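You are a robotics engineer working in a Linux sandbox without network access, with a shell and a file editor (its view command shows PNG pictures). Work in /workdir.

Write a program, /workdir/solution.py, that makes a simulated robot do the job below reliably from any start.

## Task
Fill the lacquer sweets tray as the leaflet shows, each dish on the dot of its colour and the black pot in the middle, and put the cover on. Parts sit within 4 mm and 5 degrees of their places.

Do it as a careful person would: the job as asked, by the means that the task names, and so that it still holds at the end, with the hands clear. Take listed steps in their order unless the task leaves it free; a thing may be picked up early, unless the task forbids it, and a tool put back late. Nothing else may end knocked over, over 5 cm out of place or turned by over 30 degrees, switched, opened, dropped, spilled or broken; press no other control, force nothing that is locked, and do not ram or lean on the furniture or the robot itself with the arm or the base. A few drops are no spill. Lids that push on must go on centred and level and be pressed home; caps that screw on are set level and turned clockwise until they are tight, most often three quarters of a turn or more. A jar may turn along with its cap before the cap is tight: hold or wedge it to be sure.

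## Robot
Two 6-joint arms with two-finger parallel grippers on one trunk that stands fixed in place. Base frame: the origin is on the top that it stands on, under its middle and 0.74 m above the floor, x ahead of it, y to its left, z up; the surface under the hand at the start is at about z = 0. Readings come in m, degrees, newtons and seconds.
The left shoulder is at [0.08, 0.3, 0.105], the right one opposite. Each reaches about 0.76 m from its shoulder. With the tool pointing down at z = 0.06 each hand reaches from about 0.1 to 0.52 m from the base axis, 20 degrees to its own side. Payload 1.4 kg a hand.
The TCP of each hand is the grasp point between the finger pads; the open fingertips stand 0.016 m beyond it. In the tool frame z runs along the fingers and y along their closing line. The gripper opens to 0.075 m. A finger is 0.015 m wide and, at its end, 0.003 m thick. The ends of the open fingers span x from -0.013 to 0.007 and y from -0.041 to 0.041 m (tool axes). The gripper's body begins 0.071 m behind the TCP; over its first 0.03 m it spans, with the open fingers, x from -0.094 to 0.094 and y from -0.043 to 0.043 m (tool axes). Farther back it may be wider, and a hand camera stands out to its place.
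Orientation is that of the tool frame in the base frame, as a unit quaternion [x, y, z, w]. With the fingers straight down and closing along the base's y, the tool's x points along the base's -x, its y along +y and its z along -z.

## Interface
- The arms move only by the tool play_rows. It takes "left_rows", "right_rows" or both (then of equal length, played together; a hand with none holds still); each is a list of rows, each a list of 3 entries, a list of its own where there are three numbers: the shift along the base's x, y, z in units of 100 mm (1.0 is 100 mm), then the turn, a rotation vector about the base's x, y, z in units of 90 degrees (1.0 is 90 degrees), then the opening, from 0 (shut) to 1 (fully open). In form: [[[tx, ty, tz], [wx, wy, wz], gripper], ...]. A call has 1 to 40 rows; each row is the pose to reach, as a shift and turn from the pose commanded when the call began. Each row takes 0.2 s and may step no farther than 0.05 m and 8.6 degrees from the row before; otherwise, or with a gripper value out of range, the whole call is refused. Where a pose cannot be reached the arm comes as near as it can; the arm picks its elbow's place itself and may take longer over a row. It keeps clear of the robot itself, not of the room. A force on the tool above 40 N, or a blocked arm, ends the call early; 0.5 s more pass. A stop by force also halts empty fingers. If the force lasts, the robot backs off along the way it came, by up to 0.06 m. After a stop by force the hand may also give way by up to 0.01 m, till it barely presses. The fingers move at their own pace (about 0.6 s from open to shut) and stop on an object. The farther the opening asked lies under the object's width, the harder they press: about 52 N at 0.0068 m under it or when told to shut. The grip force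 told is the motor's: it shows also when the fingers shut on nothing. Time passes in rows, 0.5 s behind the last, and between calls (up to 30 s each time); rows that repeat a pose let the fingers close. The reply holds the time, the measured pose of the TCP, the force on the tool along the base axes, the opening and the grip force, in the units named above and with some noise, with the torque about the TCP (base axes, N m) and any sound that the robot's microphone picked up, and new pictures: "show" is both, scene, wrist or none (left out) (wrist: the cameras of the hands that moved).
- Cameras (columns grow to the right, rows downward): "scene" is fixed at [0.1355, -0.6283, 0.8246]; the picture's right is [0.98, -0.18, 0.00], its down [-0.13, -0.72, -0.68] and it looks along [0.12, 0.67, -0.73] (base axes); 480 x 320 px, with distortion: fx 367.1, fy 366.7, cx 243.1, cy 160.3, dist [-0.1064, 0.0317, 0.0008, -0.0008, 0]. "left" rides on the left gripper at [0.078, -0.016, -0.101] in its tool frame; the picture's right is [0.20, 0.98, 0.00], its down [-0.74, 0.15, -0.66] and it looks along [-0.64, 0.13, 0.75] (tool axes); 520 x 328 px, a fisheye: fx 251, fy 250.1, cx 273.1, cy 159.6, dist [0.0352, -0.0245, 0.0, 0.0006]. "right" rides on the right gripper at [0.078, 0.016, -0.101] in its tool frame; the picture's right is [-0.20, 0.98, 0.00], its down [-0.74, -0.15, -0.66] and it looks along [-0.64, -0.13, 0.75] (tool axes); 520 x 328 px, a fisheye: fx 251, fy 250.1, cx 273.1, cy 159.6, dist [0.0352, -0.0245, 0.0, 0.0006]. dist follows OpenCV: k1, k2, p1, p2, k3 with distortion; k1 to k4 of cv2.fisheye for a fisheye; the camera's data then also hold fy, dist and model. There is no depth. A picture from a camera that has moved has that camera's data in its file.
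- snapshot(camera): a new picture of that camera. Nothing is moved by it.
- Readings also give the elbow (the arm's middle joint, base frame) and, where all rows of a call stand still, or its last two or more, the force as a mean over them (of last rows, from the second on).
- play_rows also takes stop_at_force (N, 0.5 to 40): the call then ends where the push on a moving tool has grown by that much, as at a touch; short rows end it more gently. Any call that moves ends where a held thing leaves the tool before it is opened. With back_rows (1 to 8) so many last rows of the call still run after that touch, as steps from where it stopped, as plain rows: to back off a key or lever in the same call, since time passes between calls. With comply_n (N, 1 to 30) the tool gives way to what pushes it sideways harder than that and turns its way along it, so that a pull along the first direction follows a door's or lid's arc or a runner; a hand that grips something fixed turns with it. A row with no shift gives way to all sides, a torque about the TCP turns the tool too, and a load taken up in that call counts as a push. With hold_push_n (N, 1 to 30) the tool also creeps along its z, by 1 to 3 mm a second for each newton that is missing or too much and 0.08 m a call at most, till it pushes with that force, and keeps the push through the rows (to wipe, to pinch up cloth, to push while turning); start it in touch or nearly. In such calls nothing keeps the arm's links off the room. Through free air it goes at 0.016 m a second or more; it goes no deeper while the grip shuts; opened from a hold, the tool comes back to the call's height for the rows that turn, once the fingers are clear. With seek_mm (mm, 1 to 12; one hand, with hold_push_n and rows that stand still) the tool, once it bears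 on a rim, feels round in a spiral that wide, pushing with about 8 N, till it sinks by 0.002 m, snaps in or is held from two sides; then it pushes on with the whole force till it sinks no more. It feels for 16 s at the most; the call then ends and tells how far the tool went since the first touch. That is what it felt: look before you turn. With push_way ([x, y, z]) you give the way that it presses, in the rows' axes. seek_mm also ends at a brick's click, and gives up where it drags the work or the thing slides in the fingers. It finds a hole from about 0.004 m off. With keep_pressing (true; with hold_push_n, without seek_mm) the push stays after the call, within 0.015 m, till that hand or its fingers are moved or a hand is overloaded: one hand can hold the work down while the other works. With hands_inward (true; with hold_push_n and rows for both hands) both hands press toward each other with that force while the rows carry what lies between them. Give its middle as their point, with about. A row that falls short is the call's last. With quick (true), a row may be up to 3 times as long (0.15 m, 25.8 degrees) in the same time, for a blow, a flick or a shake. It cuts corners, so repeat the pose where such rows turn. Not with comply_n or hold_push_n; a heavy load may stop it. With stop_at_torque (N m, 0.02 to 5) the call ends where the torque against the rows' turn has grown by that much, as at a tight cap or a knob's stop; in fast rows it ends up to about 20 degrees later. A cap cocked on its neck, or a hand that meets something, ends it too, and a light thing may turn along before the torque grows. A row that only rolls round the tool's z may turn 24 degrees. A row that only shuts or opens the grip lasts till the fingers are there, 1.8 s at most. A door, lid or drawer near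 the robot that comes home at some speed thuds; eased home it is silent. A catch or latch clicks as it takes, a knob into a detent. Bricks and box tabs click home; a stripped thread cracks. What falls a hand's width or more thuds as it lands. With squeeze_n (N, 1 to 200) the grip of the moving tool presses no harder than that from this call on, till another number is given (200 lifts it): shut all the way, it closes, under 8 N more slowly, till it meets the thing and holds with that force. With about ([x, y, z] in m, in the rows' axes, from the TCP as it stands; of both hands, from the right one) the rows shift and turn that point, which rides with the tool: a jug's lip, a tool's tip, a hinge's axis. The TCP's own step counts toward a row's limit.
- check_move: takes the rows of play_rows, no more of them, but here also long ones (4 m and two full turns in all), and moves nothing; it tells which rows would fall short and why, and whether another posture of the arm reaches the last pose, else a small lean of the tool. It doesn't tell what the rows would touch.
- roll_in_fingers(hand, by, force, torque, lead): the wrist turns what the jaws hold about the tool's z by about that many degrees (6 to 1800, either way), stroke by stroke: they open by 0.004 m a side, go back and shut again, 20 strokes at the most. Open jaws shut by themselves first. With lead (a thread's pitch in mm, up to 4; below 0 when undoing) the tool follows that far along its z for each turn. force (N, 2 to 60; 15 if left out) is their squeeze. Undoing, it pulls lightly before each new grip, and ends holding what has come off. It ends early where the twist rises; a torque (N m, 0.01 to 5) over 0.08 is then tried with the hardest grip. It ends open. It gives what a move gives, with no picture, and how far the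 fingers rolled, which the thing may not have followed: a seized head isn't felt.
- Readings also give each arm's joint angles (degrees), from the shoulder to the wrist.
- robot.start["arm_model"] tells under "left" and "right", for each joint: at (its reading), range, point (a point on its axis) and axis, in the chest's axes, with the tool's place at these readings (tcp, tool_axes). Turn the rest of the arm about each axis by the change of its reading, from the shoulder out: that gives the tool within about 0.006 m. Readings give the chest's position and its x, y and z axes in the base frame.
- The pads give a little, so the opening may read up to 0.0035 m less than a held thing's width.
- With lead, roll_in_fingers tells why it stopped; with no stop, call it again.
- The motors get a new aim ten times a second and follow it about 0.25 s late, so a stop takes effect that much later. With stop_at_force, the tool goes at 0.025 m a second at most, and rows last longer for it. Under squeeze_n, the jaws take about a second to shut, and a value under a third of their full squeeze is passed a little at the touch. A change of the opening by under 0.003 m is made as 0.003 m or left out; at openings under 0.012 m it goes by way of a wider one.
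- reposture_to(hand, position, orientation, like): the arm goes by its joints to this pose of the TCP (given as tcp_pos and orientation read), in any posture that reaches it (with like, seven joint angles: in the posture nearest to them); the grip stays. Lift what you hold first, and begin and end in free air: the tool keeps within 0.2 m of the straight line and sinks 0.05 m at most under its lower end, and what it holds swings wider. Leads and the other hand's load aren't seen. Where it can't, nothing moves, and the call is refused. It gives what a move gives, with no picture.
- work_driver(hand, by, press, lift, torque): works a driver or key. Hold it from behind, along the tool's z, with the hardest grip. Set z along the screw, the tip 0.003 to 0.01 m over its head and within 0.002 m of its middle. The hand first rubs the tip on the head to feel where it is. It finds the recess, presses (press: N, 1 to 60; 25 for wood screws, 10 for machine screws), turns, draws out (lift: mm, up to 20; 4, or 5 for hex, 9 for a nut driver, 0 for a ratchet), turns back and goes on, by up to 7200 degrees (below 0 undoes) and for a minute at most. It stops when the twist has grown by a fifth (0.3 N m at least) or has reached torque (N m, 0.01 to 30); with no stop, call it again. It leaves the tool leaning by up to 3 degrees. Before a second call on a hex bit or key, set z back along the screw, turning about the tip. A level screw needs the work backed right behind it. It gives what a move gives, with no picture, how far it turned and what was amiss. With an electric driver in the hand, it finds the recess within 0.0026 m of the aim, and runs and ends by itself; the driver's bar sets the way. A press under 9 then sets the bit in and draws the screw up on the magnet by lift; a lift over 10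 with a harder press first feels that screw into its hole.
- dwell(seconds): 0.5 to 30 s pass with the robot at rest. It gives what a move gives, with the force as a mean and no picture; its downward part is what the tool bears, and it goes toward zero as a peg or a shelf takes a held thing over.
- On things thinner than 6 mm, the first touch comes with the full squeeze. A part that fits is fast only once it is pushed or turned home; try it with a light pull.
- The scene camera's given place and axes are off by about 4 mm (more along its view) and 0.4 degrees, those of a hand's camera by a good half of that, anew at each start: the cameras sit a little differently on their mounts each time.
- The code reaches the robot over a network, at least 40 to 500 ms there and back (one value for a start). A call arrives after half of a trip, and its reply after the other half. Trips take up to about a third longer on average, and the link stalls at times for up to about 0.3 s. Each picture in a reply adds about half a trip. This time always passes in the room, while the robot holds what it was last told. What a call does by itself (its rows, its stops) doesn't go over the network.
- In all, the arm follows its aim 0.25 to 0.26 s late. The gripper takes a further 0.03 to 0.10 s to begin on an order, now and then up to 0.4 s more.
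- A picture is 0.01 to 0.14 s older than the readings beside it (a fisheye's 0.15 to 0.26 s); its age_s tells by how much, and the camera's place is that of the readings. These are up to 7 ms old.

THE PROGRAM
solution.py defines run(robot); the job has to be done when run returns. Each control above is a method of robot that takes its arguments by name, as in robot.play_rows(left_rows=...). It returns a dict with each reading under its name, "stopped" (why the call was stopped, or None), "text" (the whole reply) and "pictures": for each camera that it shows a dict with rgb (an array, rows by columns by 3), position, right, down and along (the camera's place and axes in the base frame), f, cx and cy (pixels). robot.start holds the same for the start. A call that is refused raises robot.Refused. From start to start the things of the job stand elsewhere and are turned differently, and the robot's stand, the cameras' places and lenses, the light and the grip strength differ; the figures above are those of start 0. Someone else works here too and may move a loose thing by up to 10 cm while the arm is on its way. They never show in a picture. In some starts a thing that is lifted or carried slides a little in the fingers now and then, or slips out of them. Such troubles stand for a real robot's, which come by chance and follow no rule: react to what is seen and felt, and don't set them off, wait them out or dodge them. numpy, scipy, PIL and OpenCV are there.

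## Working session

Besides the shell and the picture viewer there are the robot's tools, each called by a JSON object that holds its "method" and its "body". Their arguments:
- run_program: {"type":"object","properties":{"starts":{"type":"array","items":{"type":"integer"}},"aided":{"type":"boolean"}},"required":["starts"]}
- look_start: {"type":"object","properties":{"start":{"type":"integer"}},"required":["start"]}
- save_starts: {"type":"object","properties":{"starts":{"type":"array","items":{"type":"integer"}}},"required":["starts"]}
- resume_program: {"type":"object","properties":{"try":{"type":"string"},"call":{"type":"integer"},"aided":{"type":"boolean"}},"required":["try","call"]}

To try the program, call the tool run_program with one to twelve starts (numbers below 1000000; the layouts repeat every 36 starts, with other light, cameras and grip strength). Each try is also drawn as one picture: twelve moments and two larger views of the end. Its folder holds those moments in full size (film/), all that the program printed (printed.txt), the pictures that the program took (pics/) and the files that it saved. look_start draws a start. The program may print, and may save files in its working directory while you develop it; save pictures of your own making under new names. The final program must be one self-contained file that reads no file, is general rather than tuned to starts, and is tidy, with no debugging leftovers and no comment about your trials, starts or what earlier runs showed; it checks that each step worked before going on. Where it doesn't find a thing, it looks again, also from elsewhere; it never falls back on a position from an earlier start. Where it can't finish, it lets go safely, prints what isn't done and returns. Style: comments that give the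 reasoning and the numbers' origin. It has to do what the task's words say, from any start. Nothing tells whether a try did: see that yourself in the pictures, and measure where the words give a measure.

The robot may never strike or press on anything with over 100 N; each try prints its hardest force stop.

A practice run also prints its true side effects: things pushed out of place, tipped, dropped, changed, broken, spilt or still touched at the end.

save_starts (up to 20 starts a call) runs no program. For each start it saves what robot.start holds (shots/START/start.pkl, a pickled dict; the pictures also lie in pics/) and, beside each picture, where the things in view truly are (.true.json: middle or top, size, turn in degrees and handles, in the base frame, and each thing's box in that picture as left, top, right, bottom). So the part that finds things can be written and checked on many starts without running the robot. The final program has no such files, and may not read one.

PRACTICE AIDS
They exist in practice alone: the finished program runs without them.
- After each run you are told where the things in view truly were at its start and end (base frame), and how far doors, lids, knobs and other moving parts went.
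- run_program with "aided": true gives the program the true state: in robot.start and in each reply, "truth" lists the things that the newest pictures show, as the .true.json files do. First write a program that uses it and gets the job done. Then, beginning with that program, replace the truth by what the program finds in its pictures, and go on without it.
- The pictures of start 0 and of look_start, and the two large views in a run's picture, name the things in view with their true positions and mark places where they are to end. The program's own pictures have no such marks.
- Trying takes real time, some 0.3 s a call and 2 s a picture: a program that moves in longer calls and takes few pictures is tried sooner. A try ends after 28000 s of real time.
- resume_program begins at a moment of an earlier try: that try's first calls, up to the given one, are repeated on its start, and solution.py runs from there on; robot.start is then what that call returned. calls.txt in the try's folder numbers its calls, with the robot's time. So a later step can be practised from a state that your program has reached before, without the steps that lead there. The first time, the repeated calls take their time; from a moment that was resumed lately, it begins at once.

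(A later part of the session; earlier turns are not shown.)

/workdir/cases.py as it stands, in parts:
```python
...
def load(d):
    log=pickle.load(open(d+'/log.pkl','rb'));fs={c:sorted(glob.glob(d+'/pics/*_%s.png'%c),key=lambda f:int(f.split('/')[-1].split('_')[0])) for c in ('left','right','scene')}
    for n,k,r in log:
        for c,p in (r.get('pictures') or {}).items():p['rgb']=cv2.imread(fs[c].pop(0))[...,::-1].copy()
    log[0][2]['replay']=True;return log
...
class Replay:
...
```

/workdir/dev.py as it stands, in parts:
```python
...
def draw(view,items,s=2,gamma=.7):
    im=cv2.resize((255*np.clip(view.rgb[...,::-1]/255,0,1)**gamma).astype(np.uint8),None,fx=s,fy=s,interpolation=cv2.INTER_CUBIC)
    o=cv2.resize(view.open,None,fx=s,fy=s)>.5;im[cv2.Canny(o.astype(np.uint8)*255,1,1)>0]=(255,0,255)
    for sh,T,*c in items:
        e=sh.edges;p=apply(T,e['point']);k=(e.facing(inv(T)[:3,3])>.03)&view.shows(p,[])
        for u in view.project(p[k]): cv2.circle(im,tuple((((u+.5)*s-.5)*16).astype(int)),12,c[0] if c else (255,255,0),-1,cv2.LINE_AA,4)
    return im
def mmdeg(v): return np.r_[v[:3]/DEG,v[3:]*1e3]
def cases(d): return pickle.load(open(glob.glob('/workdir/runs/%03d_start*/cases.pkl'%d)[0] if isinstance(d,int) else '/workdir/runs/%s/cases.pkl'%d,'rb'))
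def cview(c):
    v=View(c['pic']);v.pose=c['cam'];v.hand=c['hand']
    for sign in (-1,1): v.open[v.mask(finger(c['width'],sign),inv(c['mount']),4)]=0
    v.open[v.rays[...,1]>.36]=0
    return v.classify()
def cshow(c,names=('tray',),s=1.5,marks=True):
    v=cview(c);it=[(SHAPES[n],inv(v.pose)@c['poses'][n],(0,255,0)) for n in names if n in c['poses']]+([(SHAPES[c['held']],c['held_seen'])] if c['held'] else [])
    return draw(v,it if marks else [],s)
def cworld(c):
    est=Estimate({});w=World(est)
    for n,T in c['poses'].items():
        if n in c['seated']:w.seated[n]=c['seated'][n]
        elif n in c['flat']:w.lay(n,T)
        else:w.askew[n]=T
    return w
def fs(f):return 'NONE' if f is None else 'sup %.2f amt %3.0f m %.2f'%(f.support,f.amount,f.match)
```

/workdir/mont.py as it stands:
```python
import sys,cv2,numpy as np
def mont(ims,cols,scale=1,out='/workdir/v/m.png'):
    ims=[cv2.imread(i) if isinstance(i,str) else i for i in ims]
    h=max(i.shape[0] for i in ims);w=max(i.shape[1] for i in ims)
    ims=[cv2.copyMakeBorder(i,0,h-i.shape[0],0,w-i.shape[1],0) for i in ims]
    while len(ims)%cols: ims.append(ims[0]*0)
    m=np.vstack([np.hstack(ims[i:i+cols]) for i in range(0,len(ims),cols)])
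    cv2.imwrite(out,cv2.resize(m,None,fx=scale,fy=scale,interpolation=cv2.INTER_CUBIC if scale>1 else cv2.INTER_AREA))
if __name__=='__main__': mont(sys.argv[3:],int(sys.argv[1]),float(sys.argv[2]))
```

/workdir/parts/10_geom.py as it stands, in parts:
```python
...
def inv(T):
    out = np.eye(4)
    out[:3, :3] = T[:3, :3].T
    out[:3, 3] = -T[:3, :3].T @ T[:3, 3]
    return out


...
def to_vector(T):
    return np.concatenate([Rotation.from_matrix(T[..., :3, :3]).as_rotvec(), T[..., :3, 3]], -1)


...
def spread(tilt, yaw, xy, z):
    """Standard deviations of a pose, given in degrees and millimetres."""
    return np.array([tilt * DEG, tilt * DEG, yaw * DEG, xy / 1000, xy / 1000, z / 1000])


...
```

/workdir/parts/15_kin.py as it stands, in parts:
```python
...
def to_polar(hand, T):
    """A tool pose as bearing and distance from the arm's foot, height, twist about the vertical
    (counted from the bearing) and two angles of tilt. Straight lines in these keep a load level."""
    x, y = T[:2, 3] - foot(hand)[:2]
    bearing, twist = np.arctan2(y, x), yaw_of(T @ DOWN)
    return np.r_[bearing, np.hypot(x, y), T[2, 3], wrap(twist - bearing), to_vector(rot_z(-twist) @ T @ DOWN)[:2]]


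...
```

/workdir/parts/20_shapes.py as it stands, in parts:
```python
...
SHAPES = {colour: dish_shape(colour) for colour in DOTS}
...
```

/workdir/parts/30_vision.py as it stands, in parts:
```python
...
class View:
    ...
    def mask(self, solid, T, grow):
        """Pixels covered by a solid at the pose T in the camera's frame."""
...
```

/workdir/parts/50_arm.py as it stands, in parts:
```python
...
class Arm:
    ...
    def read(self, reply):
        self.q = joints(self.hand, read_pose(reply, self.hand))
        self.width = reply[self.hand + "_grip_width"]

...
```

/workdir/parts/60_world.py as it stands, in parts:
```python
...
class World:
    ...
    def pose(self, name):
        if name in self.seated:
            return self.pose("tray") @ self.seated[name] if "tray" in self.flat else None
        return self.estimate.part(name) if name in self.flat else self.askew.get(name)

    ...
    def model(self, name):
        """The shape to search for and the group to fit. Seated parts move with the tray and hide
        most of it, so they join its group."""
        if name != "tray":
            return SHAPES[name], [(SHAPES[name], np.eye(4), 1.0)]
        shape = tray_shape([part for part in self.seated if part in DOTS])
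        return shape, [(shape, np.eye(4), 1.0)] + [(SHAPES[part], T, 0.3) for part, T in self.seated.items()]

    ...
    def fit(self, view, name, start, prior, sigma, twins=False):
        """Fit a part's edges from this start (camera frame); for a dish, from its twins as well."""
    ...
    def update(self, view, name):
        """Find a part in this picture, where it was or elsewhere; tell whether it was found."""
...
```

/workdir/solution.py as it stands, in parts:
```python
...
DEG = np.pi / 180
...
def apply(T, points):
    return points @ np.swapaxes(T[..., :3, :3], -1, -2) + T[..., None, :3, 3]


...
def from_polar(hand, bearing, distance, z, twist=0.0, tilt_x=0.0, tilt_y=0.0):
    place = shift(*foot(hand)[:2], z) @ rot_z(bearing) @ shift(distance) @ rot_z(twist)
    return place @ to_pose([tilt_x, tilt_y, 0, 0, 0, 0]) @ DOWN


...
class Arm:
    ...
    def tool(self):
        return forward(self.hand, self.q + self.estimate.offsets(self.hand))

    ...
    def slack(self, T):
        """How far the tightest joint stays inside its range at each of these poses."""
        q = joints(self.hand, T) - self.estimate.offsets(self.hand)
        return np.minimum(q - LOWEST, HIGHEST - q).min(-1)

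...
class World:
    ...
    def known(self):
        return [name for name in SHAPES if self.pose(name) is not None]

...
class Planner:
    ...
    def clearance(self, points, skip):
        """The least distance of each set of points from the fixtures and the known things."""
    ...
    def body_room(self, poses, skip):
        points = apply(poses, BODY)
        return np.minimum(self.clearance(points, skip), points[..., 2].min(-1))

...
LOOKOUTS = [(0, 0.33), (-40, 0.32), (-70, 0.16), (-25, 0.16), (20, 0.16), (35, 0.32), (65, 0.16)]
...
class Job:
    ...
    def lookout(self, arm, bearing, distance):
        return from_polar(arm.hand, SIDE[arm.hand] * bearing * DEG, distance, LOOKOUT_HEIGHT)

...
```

View /workdir/v/m.png

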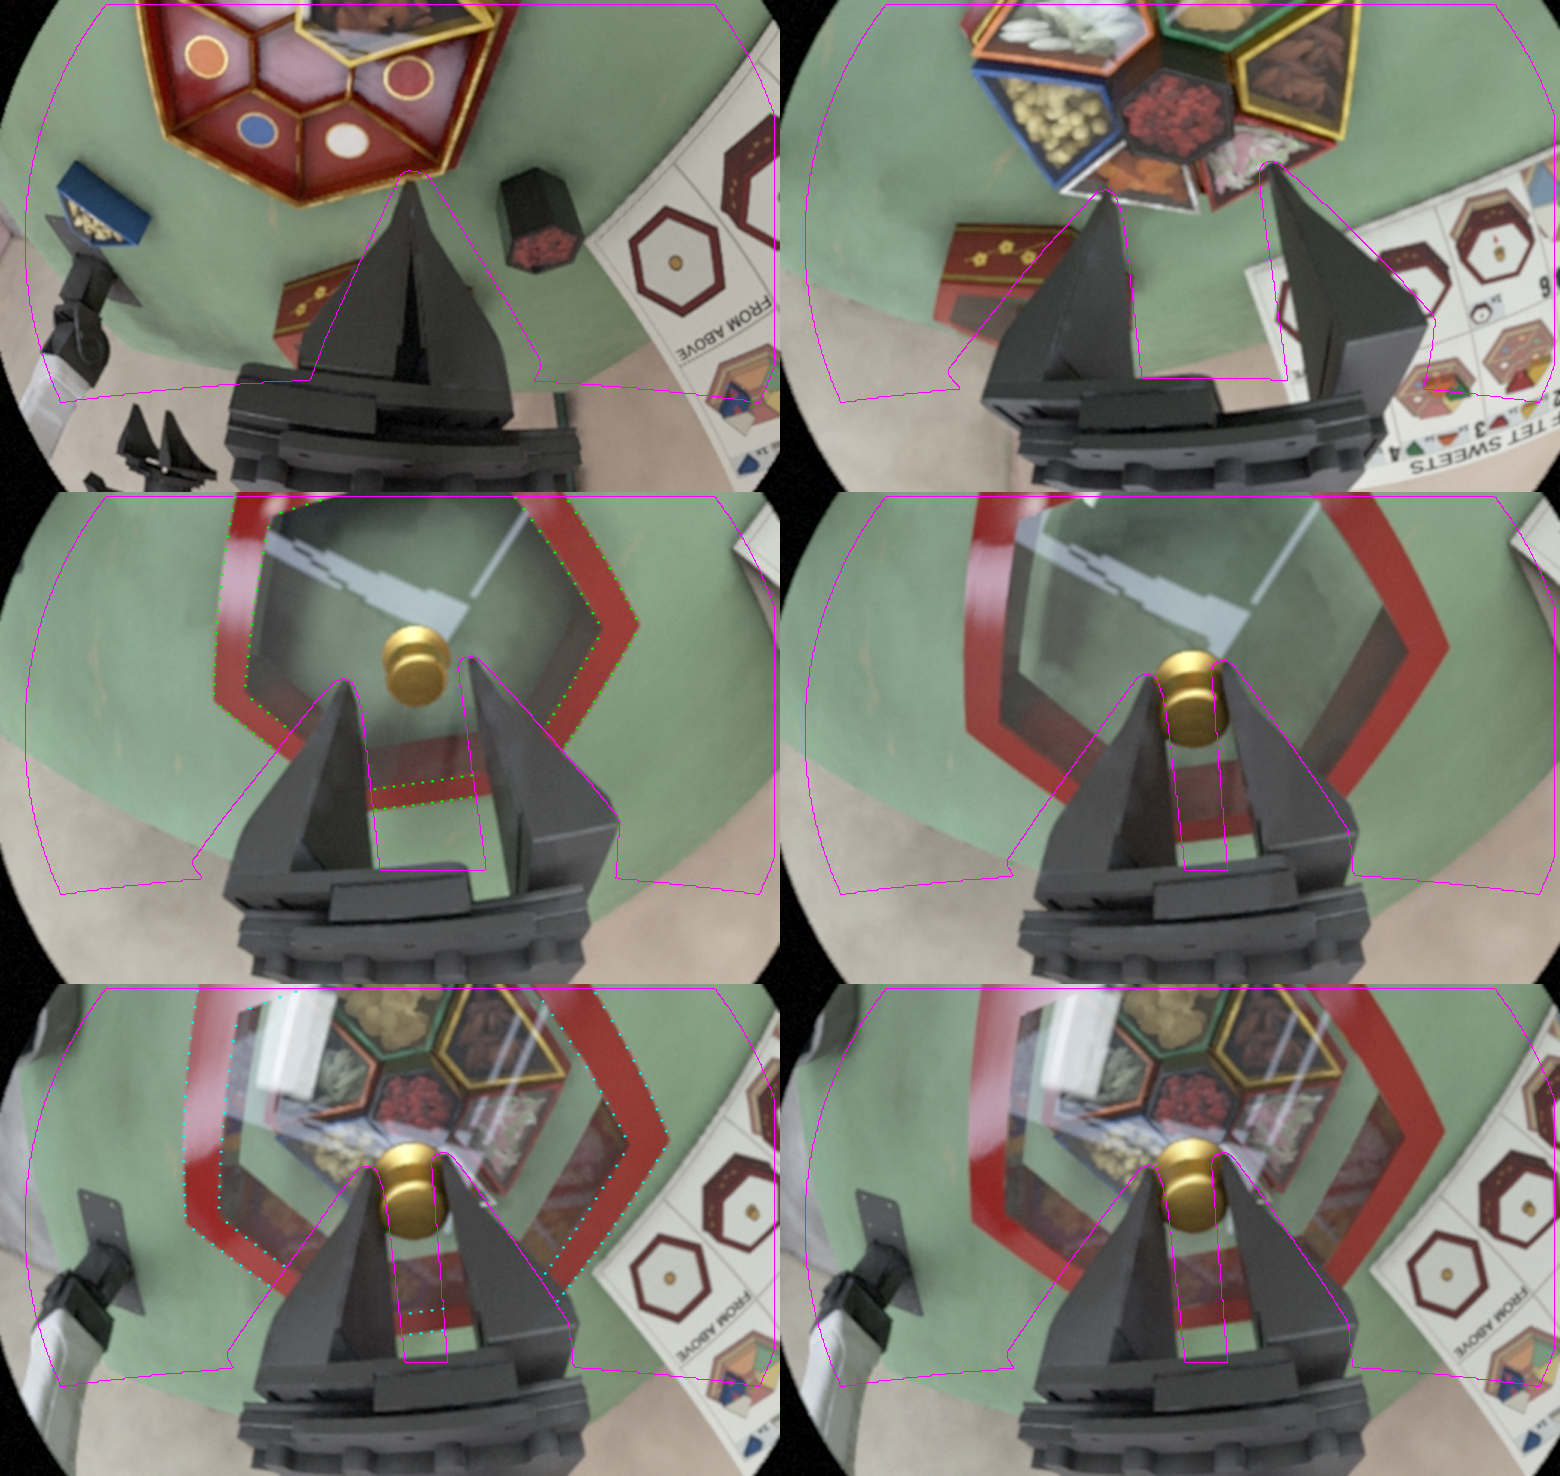

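```bash
cd /workdir && grep 'in hand' runs/013_start3/printed.txt | awk -F'[][]' '{split($4,a," "); if (a[3]>2 || a[3]<-2 || a[1]>3 || a[1]<-3) print}' | cut -c1-100; cat > t19.py <<'E'
exec(open('dev.py').read());C=cases('013_start3')
def carry(c):
    v=cview(c)
    if c['held']:
        v.carried=[(SHAPES[c['held']],c['held_seen'])]
        for s in SHAPES[c['held']].screens:v.open[v.mask(s,c['held_seen'],2)]=0
    return v
ims=[]
for i in (297,301,415,427):
    c=C[i];c['poses'].update({k:C[295]['poses'][k] for k in C[295]['poses'] if k!='cover'});v=carry(c);w=cworld(dict(c,flat={'tray'}));T=inv(v.pose)@w.pose('tray');f=w.fit(v,'tray',T,T,spread(2,6,15,6));print(fs(f),mmdeg(to_vector(inv(T)@f.pose)))
    if i==297:ims.append(draw(v,[(s,f.pose@p) for s,p,_ in w.model('tray')[1]],1.5))
C=cases('013_start0');ims.append(cshow(C[200],()));c=C[200];print(to_polar('right',c['cam']@inv(c['mount'])),c['poses'].keys())
mont(ims,2)
E
python3 t19.py
```

```text
 73   152    in hand sup 0.09 amt  11 [  0.1   7.4  -0.1][  0.2  -0.3  18.3]
 75   155    in hand sup 0.27 amt  31 [ -0.1  -0.6   0.0][ -3.2  -0.1  17.0]
 79   160    in hand sup 0.44 amt  51 [ -0.1   0.2   0.0][  5.1   0.2   3.1]
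128   246    in hand sup 0.70 amt  85 [ -0.1  -0.8   0.8][ -2.0   0.9   2.9]
305   567    in hand sup 0.85 amt  98 [  0.2   0.1  -1.0][ -0.6   0.0   4.2]
315   597    in hand sup 0.70 amt  81 [  0.3   0.3  -0.7][ -0.5  -0.0   6.1]
335   639    in hand sup 0.82 amt  97 [  0.6  15.8   0.0][ -3.9  -0.4  -0.6]
353   675    in hand sup 0.95 amt 113 [ -0.2  -2.0  -2.2][ -0.7  -0.3   6.6]
417   801    in hand sup 0.73 amt  83 [ -0.1   0.5  -1.2][ -0.2  -0.0   5.7]
419   807    in hand sup 0.84 amt  98 [  0.5  -0.1  -0.2][ -0.3  -0.1   3.1]
425   825    in hand sup 0.71 amt  84 [ -0.1   0.3  -0.6][ -0.5  -0.0   7.1]
sup 0.35 amt  77 m 0.20 [ 0.46  0.14 -0.19 -2.04  1.52  3.29]
sup 0.34 amt  76 m 0.23 [ 0.05 -0.02 -0.01 -2.46  0.81  2.43]
sup 0.31 amt  68 m 0.22 [-0.12 -0.41 -0.33 -3.49 -0.87  3.39]
sup 0.44 amt 124 m 0.21 [ 0.63 -0.69 -0.29 -3.40  0.32  1.40]
[ 0.47  0.15  0.14 -0.64  0.01 -0.06] dict_keys(['red', 'yellow', 'green', 'orange', 'white', 'pot', 'cover', 'tray', 'leaflet'])
```

View /workdir/v/m.png

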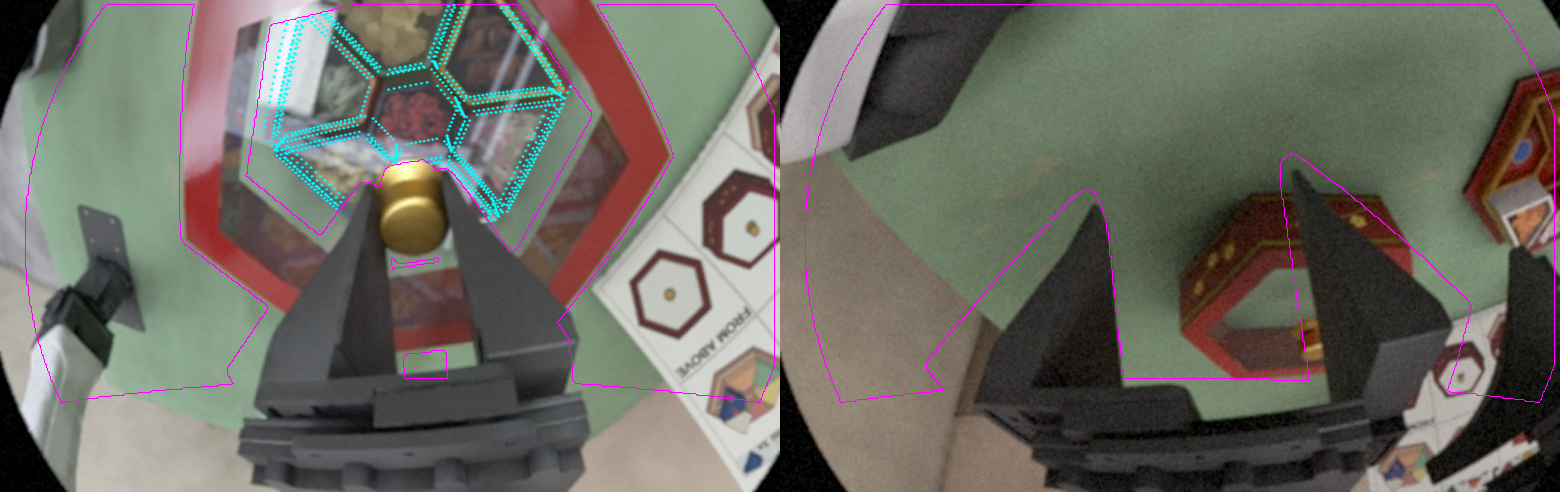

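```bash
cd /workdir && python3 - <<'E'
exec(open('dev.py').read())
log=pickle.load(open('runs/013_start0/log.pkl','rb'))
for i in range(181,201):
    n,k,r=log[i]
    if n=='play_rows':
        h='left' if 'left_rows' in k else 'right';print(i,h,len(k[h+'_rows']),np.array(r[h+'_joint angles']).round(),np.array(r[h+'_tcp_pos'])*1e3,r['stopped'],[ (a,b) for a,b in r.items() if a.split('_')[0] not in('left','right','t','truth','pictures','stopped','chest position','chest axes')])
E
```

```text
182 left 28 [ 84.00  45.00   0.00  40.00  87.00  89.00 -46.00] [ 135.40 -142.60  131.70] None [('left hand out of reach, approached as far as the arm can', 'row 23 (row 23: the arm would meet the other arm; short by 0.018 m and 9.0 degrees)'), ("left joints allow a turn about the tool's z of", [0.0, 0.0])]
184 left 15 [ 78.00  46.00   0.00  38.00  87.00  90.00 -33.00] [ 173.10 -133.30  128.30] None [('left hand out of reach, approached as far as the arm can', 'row 6 (row 6: joint 4 at its end (1 is at the shoulder); short by 0.008 m and 4.0 degrees)'), ("left joints allow a turn about the tool's z of", [80.0, 0.0])]
185 left 2 [ 80.00  44.00   0.00  45.00  83.00  88.00 -34.00] [ 153.30 -133.80  111.50] None [("left joints allow a turn about the tool's z of", [80.0, -160.0])]
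186 left 2 [ 80.00  45.00   0.00  46.00  83.00  88.00 -34.00] [ 152.50 -132.50  102.00] None [("left joints allow a turn about the tool's z of", [80.0, -160.0])]
187 left 2 [ 80.00  45.00   0.00  46.00  83.00  88.00 -34.00] [ 152.40 -132.50  102.00] None [("left joints allow a turn about the tool's z of", [80.0, -160.0])]
189 left 22 [ 73.00  48.00   0.00  36.00  89.00  90.00 -15.00] [ 200.20 -121.40  121.60] None [('left hand out of reach, approached as far as the arm can', 'row 8 (row 8: joint 4 at its end (1 is at the shoulder); short by 0.009 m and 4.0 degrees)'), ("left joints allow a turn about the tool's z of", [100.0, -130.0])]
190 left 2 [ 73.00  47.00   0.00  36.00  88.00  90.00 -15.00] [ 200.70 -121.30  126.50] None [("left joints allow a turn about the tool's z of", [100.0, 0.0])]
191 left 2 [ 73.00  47.00   0.00  36.00  88.00  90.00 -15.00] [ 200.80 -121.30  126.60] None [("left joints allow a turn about the tool's z of", [100.0, 0.0])]
192 left 2 [ 73.00  47.00   0.00  37.00  87.00  90.00 -15.00] [ 201.00 -121.60  127.80] None [("left joints allow a turn about the tool's z of", [100.0, 0.0])]
193 left 40 [ 72.00  47.00   0.00  37.00  88.00  90.00 -14.00] [ 203.60 -121.00  129.20] None [('left hand out of reach, approached as far as the arm can', 'row 2 (row 2: joint 4 at its end (1 is at the shoulder); short by 0.005 m and 2.0 degrees)'), ("left joints allow a turn about the tool's z of", [100.0, -130.0])]
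194 left 31 [ 88.00  41.00   0.00  63.00  72.00  86.00 -54.00] [  98.70 -139.40   59.70] None [("left joints allow a turn about the tool's z of", [60.0, 0.0])]
195 left 2 [ 88.00  42.00   0.00  61.00  72.00  86.00 -54.00] [  99.40 -143.30   63.20] None [('left hand out of reach, approached as far as the arm can', 'row 1 (row 1: the arm would meet the other arm; short by 0.007 m and 1.0 degrees)'), ("left joints allow a turn about the tool's z of", [60.0, 0.0])]
196 left 2 [ 88.00  42.00   0.00  61.00  73.00  87.00 -54.00] [ 101.90 -137.20   62.30] None [("left joints allow a turn about the tool's z of", [60.0, 0.0])]
197 left 2 [ 88.00  42.00   0.00  61.00  74.00  87.00 -55.00] [ 102.00 -135.30   62.60] None [("left joints allow a turn about the tool's z of", [60.0, 0.0])]
198 left 39 [ 69.00  36.00   0.00  49.00  88.00  89.00 -38.00] [231.00 -72.50 155.70] None [('left hand out of reach, approached as far as the arm can', 'row 8 (row 8: joint 4 at its end (1 is at the shoulder); short by 0.009 m and 2.0 degrees)'), ("left joints allow a turn about the tool's z of", [80.0, -10.0])]
199 right 17 [ 21.00 -21.00   0.00 119.00  80.00  92.00  33.00] [ 190.90 -231.90  134.60] None [('right hand out of reach, approached as far as the arm can', 'row 10 (row 10: the arm would meet the other arm; short by 0.014 m and 3.0 degrees)'), ("right joints allow a turn about the tool's z of", [90.0, 0.0])]
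```

```bash
cd /workdir; ls -ld --time-style=full-iso runs/013_start*/film; grep -h -o "stopped in row[^|]*" runs/012_start0/printed.txt | head -1 | cut -c1-260; python3 - <<'E'
import sys,io,contextlib,numpy as np
from cases import *
d='runs/013_start0';log=load(d);G={};exec(open(d+'/solution.py').read(),G)
with contextlib.redirect_stdout(io.StringIO()):G['run'](Replay(log,lambda i:0))
globals().update(G);np.set_printoptions(precision=1,suppress=True,linewidth=170)
arm=JOB.arms[1];pl=JOB.planner;goal=JOB.lookout(arm,*LOOKOUTS[-1]);a,b=to_polar('right',arm.tool()),to_polar('right',goal)
ac=np.array([from_polar('right',*(a+s*(b-a))) for s in np.linspace(0,1,8)]);print(arm.slack(ac)/DEG,pl.body_room(ac,None)*1e3,pl.clearance(apply(ac,arm.load()),None)*1e3)
for n in JOB.world.known():print(n,JOB.world.pose(n)[:3,3]*1e3)
E
```

```text
drwxr-xr-x 2 agent agent 4096 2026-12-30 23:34:14.068784803 +0000 runs/013_start0/film
drwxr-xr-x 2 agent agent 4096 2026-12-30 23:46:22.292811419 +0000 runs/013_start3/film
stopped in row 4 (left hand): the force on the tool changed by as much as was asked; the commanded pose now lies on the row's line, as far along as the tool got width 55.7 F [ -1.7   3.9  -0.7] [ -0.1  -0.0  -0.4][  0.3  -0.7  -6.3]
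[-0.6  2.3  4.2  5.4  5.9  5.9  5.2  4. ] [136.2 135.5 134.8 125.1 124.1 122.5 121.8 121. ] [ 56.6  76.9  79.   78.  114.7 118.  115.8 104.5]
red [414.   96.    7.5]
yellow [381.6 144.3   7.5]
green [323.5 140.5   7.5]
orange [297.8  88.3   7.5]
white [388.2  43.8   7.5]
pot [561.  137.8   0. ]
cover [ 407.2 -204.5    0. ]
tray [355.9  92.1   0. ]
leaflet [610.  60.   0.]
```

```bash
cd /workdir && ls && wc -l parts/*.py shim.py
```

```text
build.sh
cases.py
dev.py
dims.py
fits.pkl
fits_cover.pkl
fits_dish.pkl
fits_pot.pkl
fits_tray.pkl
mont.py
parts
pics
runs
shim.py
shots
show.sh
solution.py
src
start0
t1.py
t10.py
t11.py
t12.py
t13.py
t14.py
t15.py
t16.py
t17.py
t18.py
t19.py
t2.py
t3.py
t4.py
t5.py
t6.py
t7.py
t8.py
t9.py
trayT.pkl
truthlib.py
v
  121 parts/10_geom.py
   59 parts/15_kin.py
  206 parts/20_shapes.py
  291 parts/30_vision.py
   88 parts/40_estimate.py
  174 parts/50_arm.py
  174 parts/60_world.py
  178 parts/70_plan.py
  256 parts/80_job.py
   75 shim.py
 1622 total
```

```bash
cd /workdir && cat parts/10_geom.py parts/15_kin.py parts/20_shapes.py
```

```text
import itertools

import cv2
import numpy as np
from scipy.spatial import ConvexHull
from scipy.spatial.transform import Rotation

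# ---------------------------------------------------------------- geometry
# Poses are 4 x 4 matrices; lengths are in metres and angles in radians.

DEG = np.pi / 180
UP = np.array([0.0, 0.0, 1.0])


def rot_x(a):
    c, s = np.cos(a), np.sin(a)
    return np.array([[1, 0, 0, 0], [0, c, -s, 0], [0, s, c, 0], [0, 0, 0, 1.0]])


def rot_y(a):
    c, s = np.cos(a), np.sin(a)
    return np.array([[c, 0, s, 0], [0, 1, 0, 0], [-s, 0, c, 0], [0, 0, 0, 1.0]])


def rot_z(a):
    c, s = np.cos(a), np.sin(a)
    return np.array([[c, -s, 0, 0], [s, c, 0, 0], [0, 0, 1, 0], [0, 0, 0, 1.0]])


def shift(x=0.0, y=0.0, z=0.0):
    return np.array([[1, 0, 0, x], [0, 1, 0, y], [0, 0, 1, z], [0, 0, 0, 1.0]])


def inv(T):
    out = np.eye(4)
    out[:3, :3] = T[:3, :3].T
    out[:3, 3] = -T[:3, :3].T @ T[:3, 3]
    return out


def to_pose(v):
    """Pose (or stack of poses) from [rotation vector, shift]."""
    v = np.asarray(v, float)
    T = np.zeros(v.shape[:-1] + (4, 4))
    T[..., :3, :3] = Rotation.from_rotvec(v[..., :3]).as_matrix()
    T[..., :3, 3], T[..., 3, 3] = v[..., 3:], 1
    return T


def to_vector(T):
    return np.concatenate([Rotation.from_matrix(T[..., :3, :3]).as_rotvec(), T[..., :3, 3]], -1)


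def apply(T, points):
    return points @ np.swapaxes(T[..., :3, :3], -1, -2) + T[..., None, :3, 3]


def unit(v):
    return v / (np.linalg.norm(v, axis=-1, keepdims=True) + 1e-12)


def wrap(a, period=2 * np.pi):
    return (a + period / 2) % period - period / 2


def yaw_of(T):
    return np.arctan2(T[1, 0] - T[0, 1], T[0, 0] + T[1, 1])


def tilt_of(T):
    return np.arccos(np.clip(T[2, 2], -1, 1))


def levelled(T, z=0.0):
    return shift(T[0, 3], T[1, 3], z) @ rot_z(yaw_of(T))


def spread(tilt, yaw, xy, z):
    """Standard deviations of a pose, given in degrees and millimetres."""
    return np.array([tilt * DEG, tilt * DEG, yaw * DEG, xy / 1000, xy / 1000, z / 1000])


def hexagon(apothem):
    a = np.arange(6) * 60 * DEG
    return np.c_[np.cos(a), np.sin(a)] * apothem / np.cos(30 * DEG)


def at_height(outline, z):
    return np.c_[outline, np.full(len(outline), z)]


class Solid:
    """A convex solid, for sight lines and clearances."""

    def __init__(self, corners):
        self.corners = np.array(corners, float)
        planes = ConvexHull(self.corners).equations
        self.planes = planes[np.unique(planes.round(5) + 0.0, axis=0, return_index=True)[1]]

    def distance(self, points):
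        """Distance from the solid, negative inside; too small near corners, which is safe."""
        return (points @ self.planes[:, :3].T + self.planes[:, 3]).max(-1)

    def hides(self, eye, points, margin):
        """Which sight lines from the eye to the points pass through the solid."""
        a = self.planes[:, :3] @ eye + self.planes[:, 3] - margin
        b = points @ self.planes[:, :3].T + self.planes[:, 3] - margin
        t = a / np.where(np.abs(a - b) < 1e-12, 1e-12, a - b)
        enters = np.where((a > 0) & (b <= 0), t, 0).max(-1)
        leaves = np.where((a <= 0) & (b > 0), t, 1).min(-1)
        return (enters < leaves) & ~((a > 0) & (b > 0)).any(-1)


def prism(outline, bottom, top):
    return Solid(np.vstack([at_height(outline, bottom), at_height(outline, top)]))


def box(x, y, z):
    return Solid(list(itertools.product(x, y, z)))


# ---------------------------------------------------------------- the arms
# Link lengths are those of robot.start["arm_model"]. Joints here: base yaw, shoulder, elbow,
# wrist pitch, wrist side-swing and roll, the last two being zero with the tool in the arm's plane.

HANDS = ("left", "right")
SIDE = {"left": 1, "right": -1}
UPPER, FOREARM, WRIST, HAND, CRANK, SHOULDER = 0.264, 0.2522, 0.0739, 0.1664, 0.0439, 0.020
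ELBOW_BEND = 13.76 * DEG
DOWN = rot_y(np.pi)  # the tool pointing down, with its camera toward -x
# The joints' ranges less a margin for corrections; the elbow also stays short of straight.
LOWEST = np.array([-135, -80, 24, -86, -80, -116]) * DEG
HIGHEST = np.array([135, 112, 168, 87, 80, 116]) * DEG


def foot(hand):
    return np.array([0.06, 0.3 * SIDE[hand], 0.105])


def links(hand, q):
    """Frames at the shoulder, the elbow, the wrist's pitch joint, its cross point and the TCP."""
    shoulder = shift(*foot(hand)) @ rot_z(q[0]) @ shift(SHOULDER)
    elbow = shoulder @ rot_y(q[1]) @ shift(z=UPPER)
    wrist = elbow @ rot_y(q[2] - ELBOW_BEND) @ shift(z=FOREARM)
    cross = wrist @ rot_y(q[3] + ELBOW_BEND) @ shift(z=WRIST)
    return shoulder, elbow, wrist, cross, cross @ rot_x(q[4]) @ rot_z(q[5]) @ shift(CRANK, 0, HAND)


def forward(hand, q):
    return links(hand, q)[-1]


def joints(hand, T):
    """Elbow-up joint angles for tool poses; beyond the arm's length they leave it straight."""
    x, y, z = np.moveaxis(T[..., :3, 3] - T[..., :3, :3] @ [CRANK, 0, HAND] - foot(hand), -1, 0)
    yaw = np.arctan2(y, x)
    c, s = np.cos(yaw)[..., None], np.sin(yaw)[..., None]
    outward, sideways = c * T[..., 0, :3] + s * T[..., 1, :3], c * T[..., 1, :3] - s * T[..., 0, :3]
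    pitch = np.arctan2(outward[..., 2], T[..., 2, 2]) % (2 * np.pi)
    r, z = np.hypot(x, y) - SHOULDER - WRIST * np.sin(pitch), z - WRIST * np.cos(pitch)
    bend = np.arccos(np.clip((r * r + z * z - UPPER ** 2 - FOREARM ** 2) / (2 * UPPER * FOREARM), -1, 1))
    shoulder = np.arctan2(r, z) - np.arctan2(FOREARM * np.sin(bend), UPPER + FOREARM * np.cos(bend))
    elbow = bend + ELBOW_BEND
    swing, roll = -np.arcsin(np.clip(sideways[..., 2], -1, 1)), np.arctan2(sideways[..., 0], sideways[..., 1])
    return np.stack([yaw, shoulder, elbow, pitch - shoulder - elbow, swing, roll], -1)


def to_polar(hand, T):
    """A tool pose as bearing and distance from the arm's foot, height, twist about the vertical
    (counted from the bearing) and two angles of tilt. Straight lines in these keep a load level."""
    x, y = T[:2, 3] - foot(hand)[:2]
    bearing, twist = np.arctan2(y, x), yaw_of(T @ DOWN)
    return np.r_[bearing, np.hypot(x, y), T[2, 3], wrap(twist - bearing), to_vector(rot_z(-twist) @ T @ DOWN)[:2]]


def from_polar(hand, bearing, distance, z, twist=0.0, tilt_x=0.0, tilt_y=0.0):
    place = shift(*foot(hand)[:2], z) @ rot_z(bearing) @ shift(distance) @ rot_z(twist)
    return place @ to_pose([tilt_x, tilt_y, 0, 0, 0, 0]) @ DOWN


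# ---------------------------------------------------------------- the parts
# Every part's frame lies in the middle of its underside. A hexagon has corners on its x axis,
# and a dish has its long side toward +y. Sizes are measured from close views of the parts.

DOTS = ["red", "yellow", "green", "orange", "blue", "white"]  # anticlockwise from the tray's +y
STEPS = ["yellow", "red", "orange", "green", "white", "blue", "pot", "cover"]  # the leaflet's order
FLOOR = 0.0075       # top of the tray's plate; the dishes, the pot and the cover all stand on it
RIM_TOP = 0.0233
DOT_CIRCLE = 0.0582  # from the tray's middle to a dot, which is also the middle of its dish
DISH_TOP, POT_TOP, COVER_TOP, KNOB_TOP = 0.036, 0.056, 0.064, 0.090

COLOURS = DOTS + ["black", "table", "gold", "light", "none"]


def dish_outline(inset=0.0):
    """94 x 56 mm, with sides at 60 degrees."""
    y, slope = 0.028 - inset, np.tan(30 * DEG)
    middle = 0.047 - 0.028 * slope - inset / np.cos(30 * DEG)
    return np.array([[middle + y * slope, y], [-middle - y * slope, y],
                     [-middle + y * slope, -y], [middle - y * slope, -y]])


def sides(outline):
    """Ends and outward normal of each side of an anticlockwise outline."""
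    for a, b in zip(outline, np.roll(outline, -1, 0)):
        yield a, b, unit(np.array([b[1] - a[1], a[0] - b[0], 0.0]))


def along(a, b, step, trim=0.0):
    length = np.linalg.norm(b - a)
    count = max(1, int(round((length - 2 * trim) / step)))
    t = (trim + (np.arange(count) + 0.5) / count * (length - 2 * trim)) / length
    return a + t[:, None] * (b - a)


class Samples:
    """Points on a part's surface, each with the colour that belongs there. A point shows only
    where its `front` faces the eye and its `back`, if it has one, faces away."""

    def __init__(self):
        self.columns = {}

    def add(self, points, colour, weight=1.0, front=UP, back=(0, 0, 0), way=UP, side=UP):
        n = len(points)
        new = dict(point=points, colour=np.full(n, COLOURS.index(colour)), weight=np.full(n, weight))
        for name, vector in dict(front=front, back=back, way=way, side=side).items():
            new[name] = np.broadcast_to(np.array(vector, float), (n, 3))
        for name, values in new.items():
            self.columns[name] = np.concatenate([self.columns.get(name, values[:0]), values])

    def __getitem__(self, name):
        return self.columns[name]

    def facing(self, eye):
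        """Cosine between each front and its sight line; zero where the point does not show."""
        sight = unit(eye[..., None, :] - self["point"])
        shows = (sight * self["back"]).sum(-1) <= 0
        return np.maximum((sight * self["front"]).sum(-1), 0) * shows


class Shape:
    """What a part looks like. Patches (colours on it) and the halo (table around it) find it
    roughly; edges, each with a known colour on one side, then place it to a fraction of a pixel."""

    def __init__(self, outline, height, turns, step):
        self.outline, self.height, self.turns, self.step = outline, height, turns, step
        self.radius = np.linalg.norm(outline, axis=1).max()
        self.solids = [prism(outline, 0, height)]  # what must not be hit
        self.screens = list(self.solids)           # what cannot be seen through
        self.twins = [np.eye(4)]                   # poses in which it looks nearly the same
        self.patches, self.halo, self.edges = Samples(), Samples(), Samples()

    def line(self, a, b, colour, side, **kind):
        self.edges.add(along(a, b, self.step, 0.002), colour, way=unit(b - a), side=side, **kind)

    def border(self, outline, z, colour, inward, weight=1.0):
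        """Edges all round an outline, with the colour inside or outside of it."""
        for a, b, normal in sides(outline):
            self.line(np.r_[a, z], np.r_[b, z], colour, -normal if inward else normal, weight=weight)

    def band(self, outline, z, colour, weight=1.0):
        for a, b, _ in sides(outline):
            self.patches.add(along(np.r_[a, z], np.r_[b, z], 3 * self.step), colour, weight)

    def walls(self, top, colour, levels=(0.3, 0.7), foot=0.5):
        """Upright walls on the outline. Their feet lie in shadow and so count less."""
        faces = list(sides(self.outline))
        for i, (a, b, normal) in enumerate(faces):
            a0, b0, a1, b1 = np.r_[a, 0], np.r_[b, 0], np.r_[a, top], np.r_[b, top]
            way, gap = unit(b0 - a0), 0.005 * normal
            self.line(a1, b1, colour, -normal, back=normal)
            self.line(a1, b1, "light", -normal, front=normal, weight=0.5)
            self.line(a0, b0, colour, UP, front=normal, weight=foot)
            for low, high, inward, other in ((a0, a1, way, faces[i - 1][2]),
                                             (b0, b1, -way, faces[(i + 1) % len(faces)][2])):
                self.line(low, high, colour, inward, front=normal, back=other, weight=0.7)
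            for level in levels:
                points = along(a0, b0, 3 * self.step) + level * top * UP
                self.patches.add(points, colour, front=normal)
            self.halo.add(along(a1, b1, 3 * self.step) + gap, colour, back=normal)
            self.halo.add(along(a0, b0, 3 * self.step) + gap, colour, back=-normal)


def ring_solids(section):
    """A hexagonal ring as six solids, from its section's (apothem, height) corners."""
    return [Solid([(*corner * apothem, z) for corner in (a, b) for apothem, z in section])
            for a, b, _ in sides(hexagon(1.0))]


def dish_shape(colour):
    shape = Shape(dish_outline(), DISH_TOP, 1, 0.003)
    # It is a triangle with one corner cut off, so a third of a turn nearly matches.
    shape.twins = [shift(y=0.001) @ rot_z(a * DEG) @ shift(y=-0.001) for a in (0, 120, 240)]
    shape.walls(DISH_TOP, colour)
    shape.border(dish_outline(0.0028), DISH_TOP, colour, inward=False)  # the rim's inner edge
    shape.band(dish_outline(0.0014), DISH_TOP, colour)
    shape.band(dish_outline(0.012), DISH_TOP, "none")  # sweets: anything but table or dish
    return shape


def pot_shape():
    shape = Shape(hexagon(0.025), POT_TOP, 6, 0.003)
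    shape.walls(POT_TOP, "black", levels=(0.2, 0.5, 0.8))
    shape.band(hexagon(0.012), POT_TOP, "red", 2.0)  # the melon seeds
    return shape


def cover_shape():
    shape = Shape(hexagon(0.0985), COVER_TOP, 6, 0.006)
    shape.walls(COVER_TOP, "red", foot=0.3)
    shape.border(hexagon(0.080), COVER_TOP, "red", inward=False)  # the window
    shape.band(hexagon(0.090), COVER_TOP, "red", 2.0)
    shape.patches.add(at_height(hexagon(0.005), KNOB_TOP), "gold", 2.0)
    for a, b, _ in sides(hexagon(0.060)):
        shape.halo.add(along(np.r_[a, COVER_TOP], np.r_[b, COVER_TOP], 0.02), "red")
    knob = prism(hexagon(0.012), COVER_TOP, KNOB_TOP)
    shape.solids.append(knob)
    shape.screens = [knob] + ring_solids([(0.093, 0), (0.0985, 0), (0.0985, COVER_TOP), (0.080, COVER_TOP)])
    return shape


def tray_shape(filled=()):
    """The tray; for the rough search its dishes, if it has any yet, count as a part of it."""
    shape = Shape(hexagon(0.1028), FLOOR, 1, 0.005)
    shape.solids.append(prism(hexagon(0.0922), FLOOR, RIM_TOP))
    shape.screens = ring_solids(list(itertools.product((0.0892, 0.0908), (FLOOR, RIM_TOP - 0.001))))
    shape.twins = [rot_z(k * 60 * DEG) for k in range(6)]
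    skyline = FLOOR + DISH_TOP if filled else RIM_TOP
    for a, b, normal in sides(shape.outline):
        shape.line(np.r_[a, FLOOR], np.r_[b, FLOOR], "red", -normal, back=normal, weight=1.5)
        shape.line(np.r_[a, 0], np.r_[b, 0], "red", UP, front=normal)
        for z, back in ((skyline, normal), (0, -normal)):
            shape.halo.add(along(np.r_[a, z], np.r_[b, z], 0.015) + 0.006 * normal, "red", back=back)
        ledge = along(np.r_[0.95 * a, FLOOR], np.r_[0.95 * b, FLOOR], 0.015)
        shape.patches.add(ledge, "red", 0.7, back=-normal - 0.3 * UP)
    # The rim has a gold cap shaped like a steep roof: two eaves and a ridge.
    for a, b, normal in sides(hexagon(1.0)):
        for sign, apothem in ((-1, 0.0880), (1, 0.0923)):
            roof, other = (unit(s * normal + 0.45 * UP) for s in (sign, -sign))
            uphill = UP - 0.45 * sign * normal
            eave = 0.0184 - 0.0006 * sign
            shape.line(np.r_[apothem * a, eave], np.r_[apothem * b, eave], "gold", uphill,
                       front=roof, weight=0.6)
            shape.line(np.r_[0.0904 * a, RIM_TOP], np.r_[0.0904 * b, RIM_TOP], "gold", -uphill,
                       front=roof, back=other, weight=0.7)
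    angles = np.arange(20) * 18 * DEG
    ring = np.c_[np.cos(angles), np.sin(angles), 0 * angles]
    for colour in DOTS:
        place = seat(colour)
        centre = place[:3, 3] + 0.0008 * UP
        if colour in filled:
            for a, b, _ in sides(dish_outline(0.0014)):
                shape.patches.add(apply(place, along(np.r_[a, DISH_TOP], np.r_[b, DISH_TOP], 0.012)), colour)
            continue
        shape.patches.add(centre + 0.006 * ring[::4], colour, 2.0)
        shape.patches.add(centre + 0.021 * ring[::2], "red", 0.5)
        if colour != "red":  # the red dot hardly stands out from the lacquer
            shape.edges.add(centre + 0.0135 * ring, "red", way=np.cross(UP, ring), side=ring)
    return shape


def leaflet_shape():
    """An A3 card leaning back by 27 degrees, with its foot along x and its face toward -y."""
    shape = Shape(np.array([(-0.21, 0), (0.21, 0), (0.21, 0.193), (-0.21, 0.193)]), 0.265, 1, 0.02)
    top = np.array([0, 0.134, 0.265])
    shape.solids = shape.screens = [Solid([*at_height(shape.outline, 0), top + [0.21, 0, 0], top - [0.21, 0, 0]])]
    face, corner = unit(np.cross([1, 0, 0], top)), np.array([0.21, 0, 0])
    for level in (0.03, 0.25, 0.5, 0.75, 0.97):
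        shape.patches.add(along(-corner, corner, 0.02) + level * top, "white", 2.0 if level < 0.1 else 1.0, face)
    shape.halo.add(along(-corner, corner, 0.02) - [0, 0.012, 0], "white")
    for sign in (-1, 1):
        shape.halo.add(along(0 * top, 0.5 * top, 0.02) + sign * 1.07 * corner, "white")
    return shape


def seat(name):
    """Where a part belongs, in the tray's frame."""
    if name in DOTS:
        return rot_z(DOTS.index(name) * 60 * DEG) @ shift(0, DOT_CIRCLE, FLOOR)
    return shift(z=FLOOR)


SHAPES = {colour: dish_shape(colour) for colour in DOTS}
SHAPES.update(pot=pot_shape(), cover=cover_shape(), tray=tray_shape(), leaflet=leaflet_shape())
```

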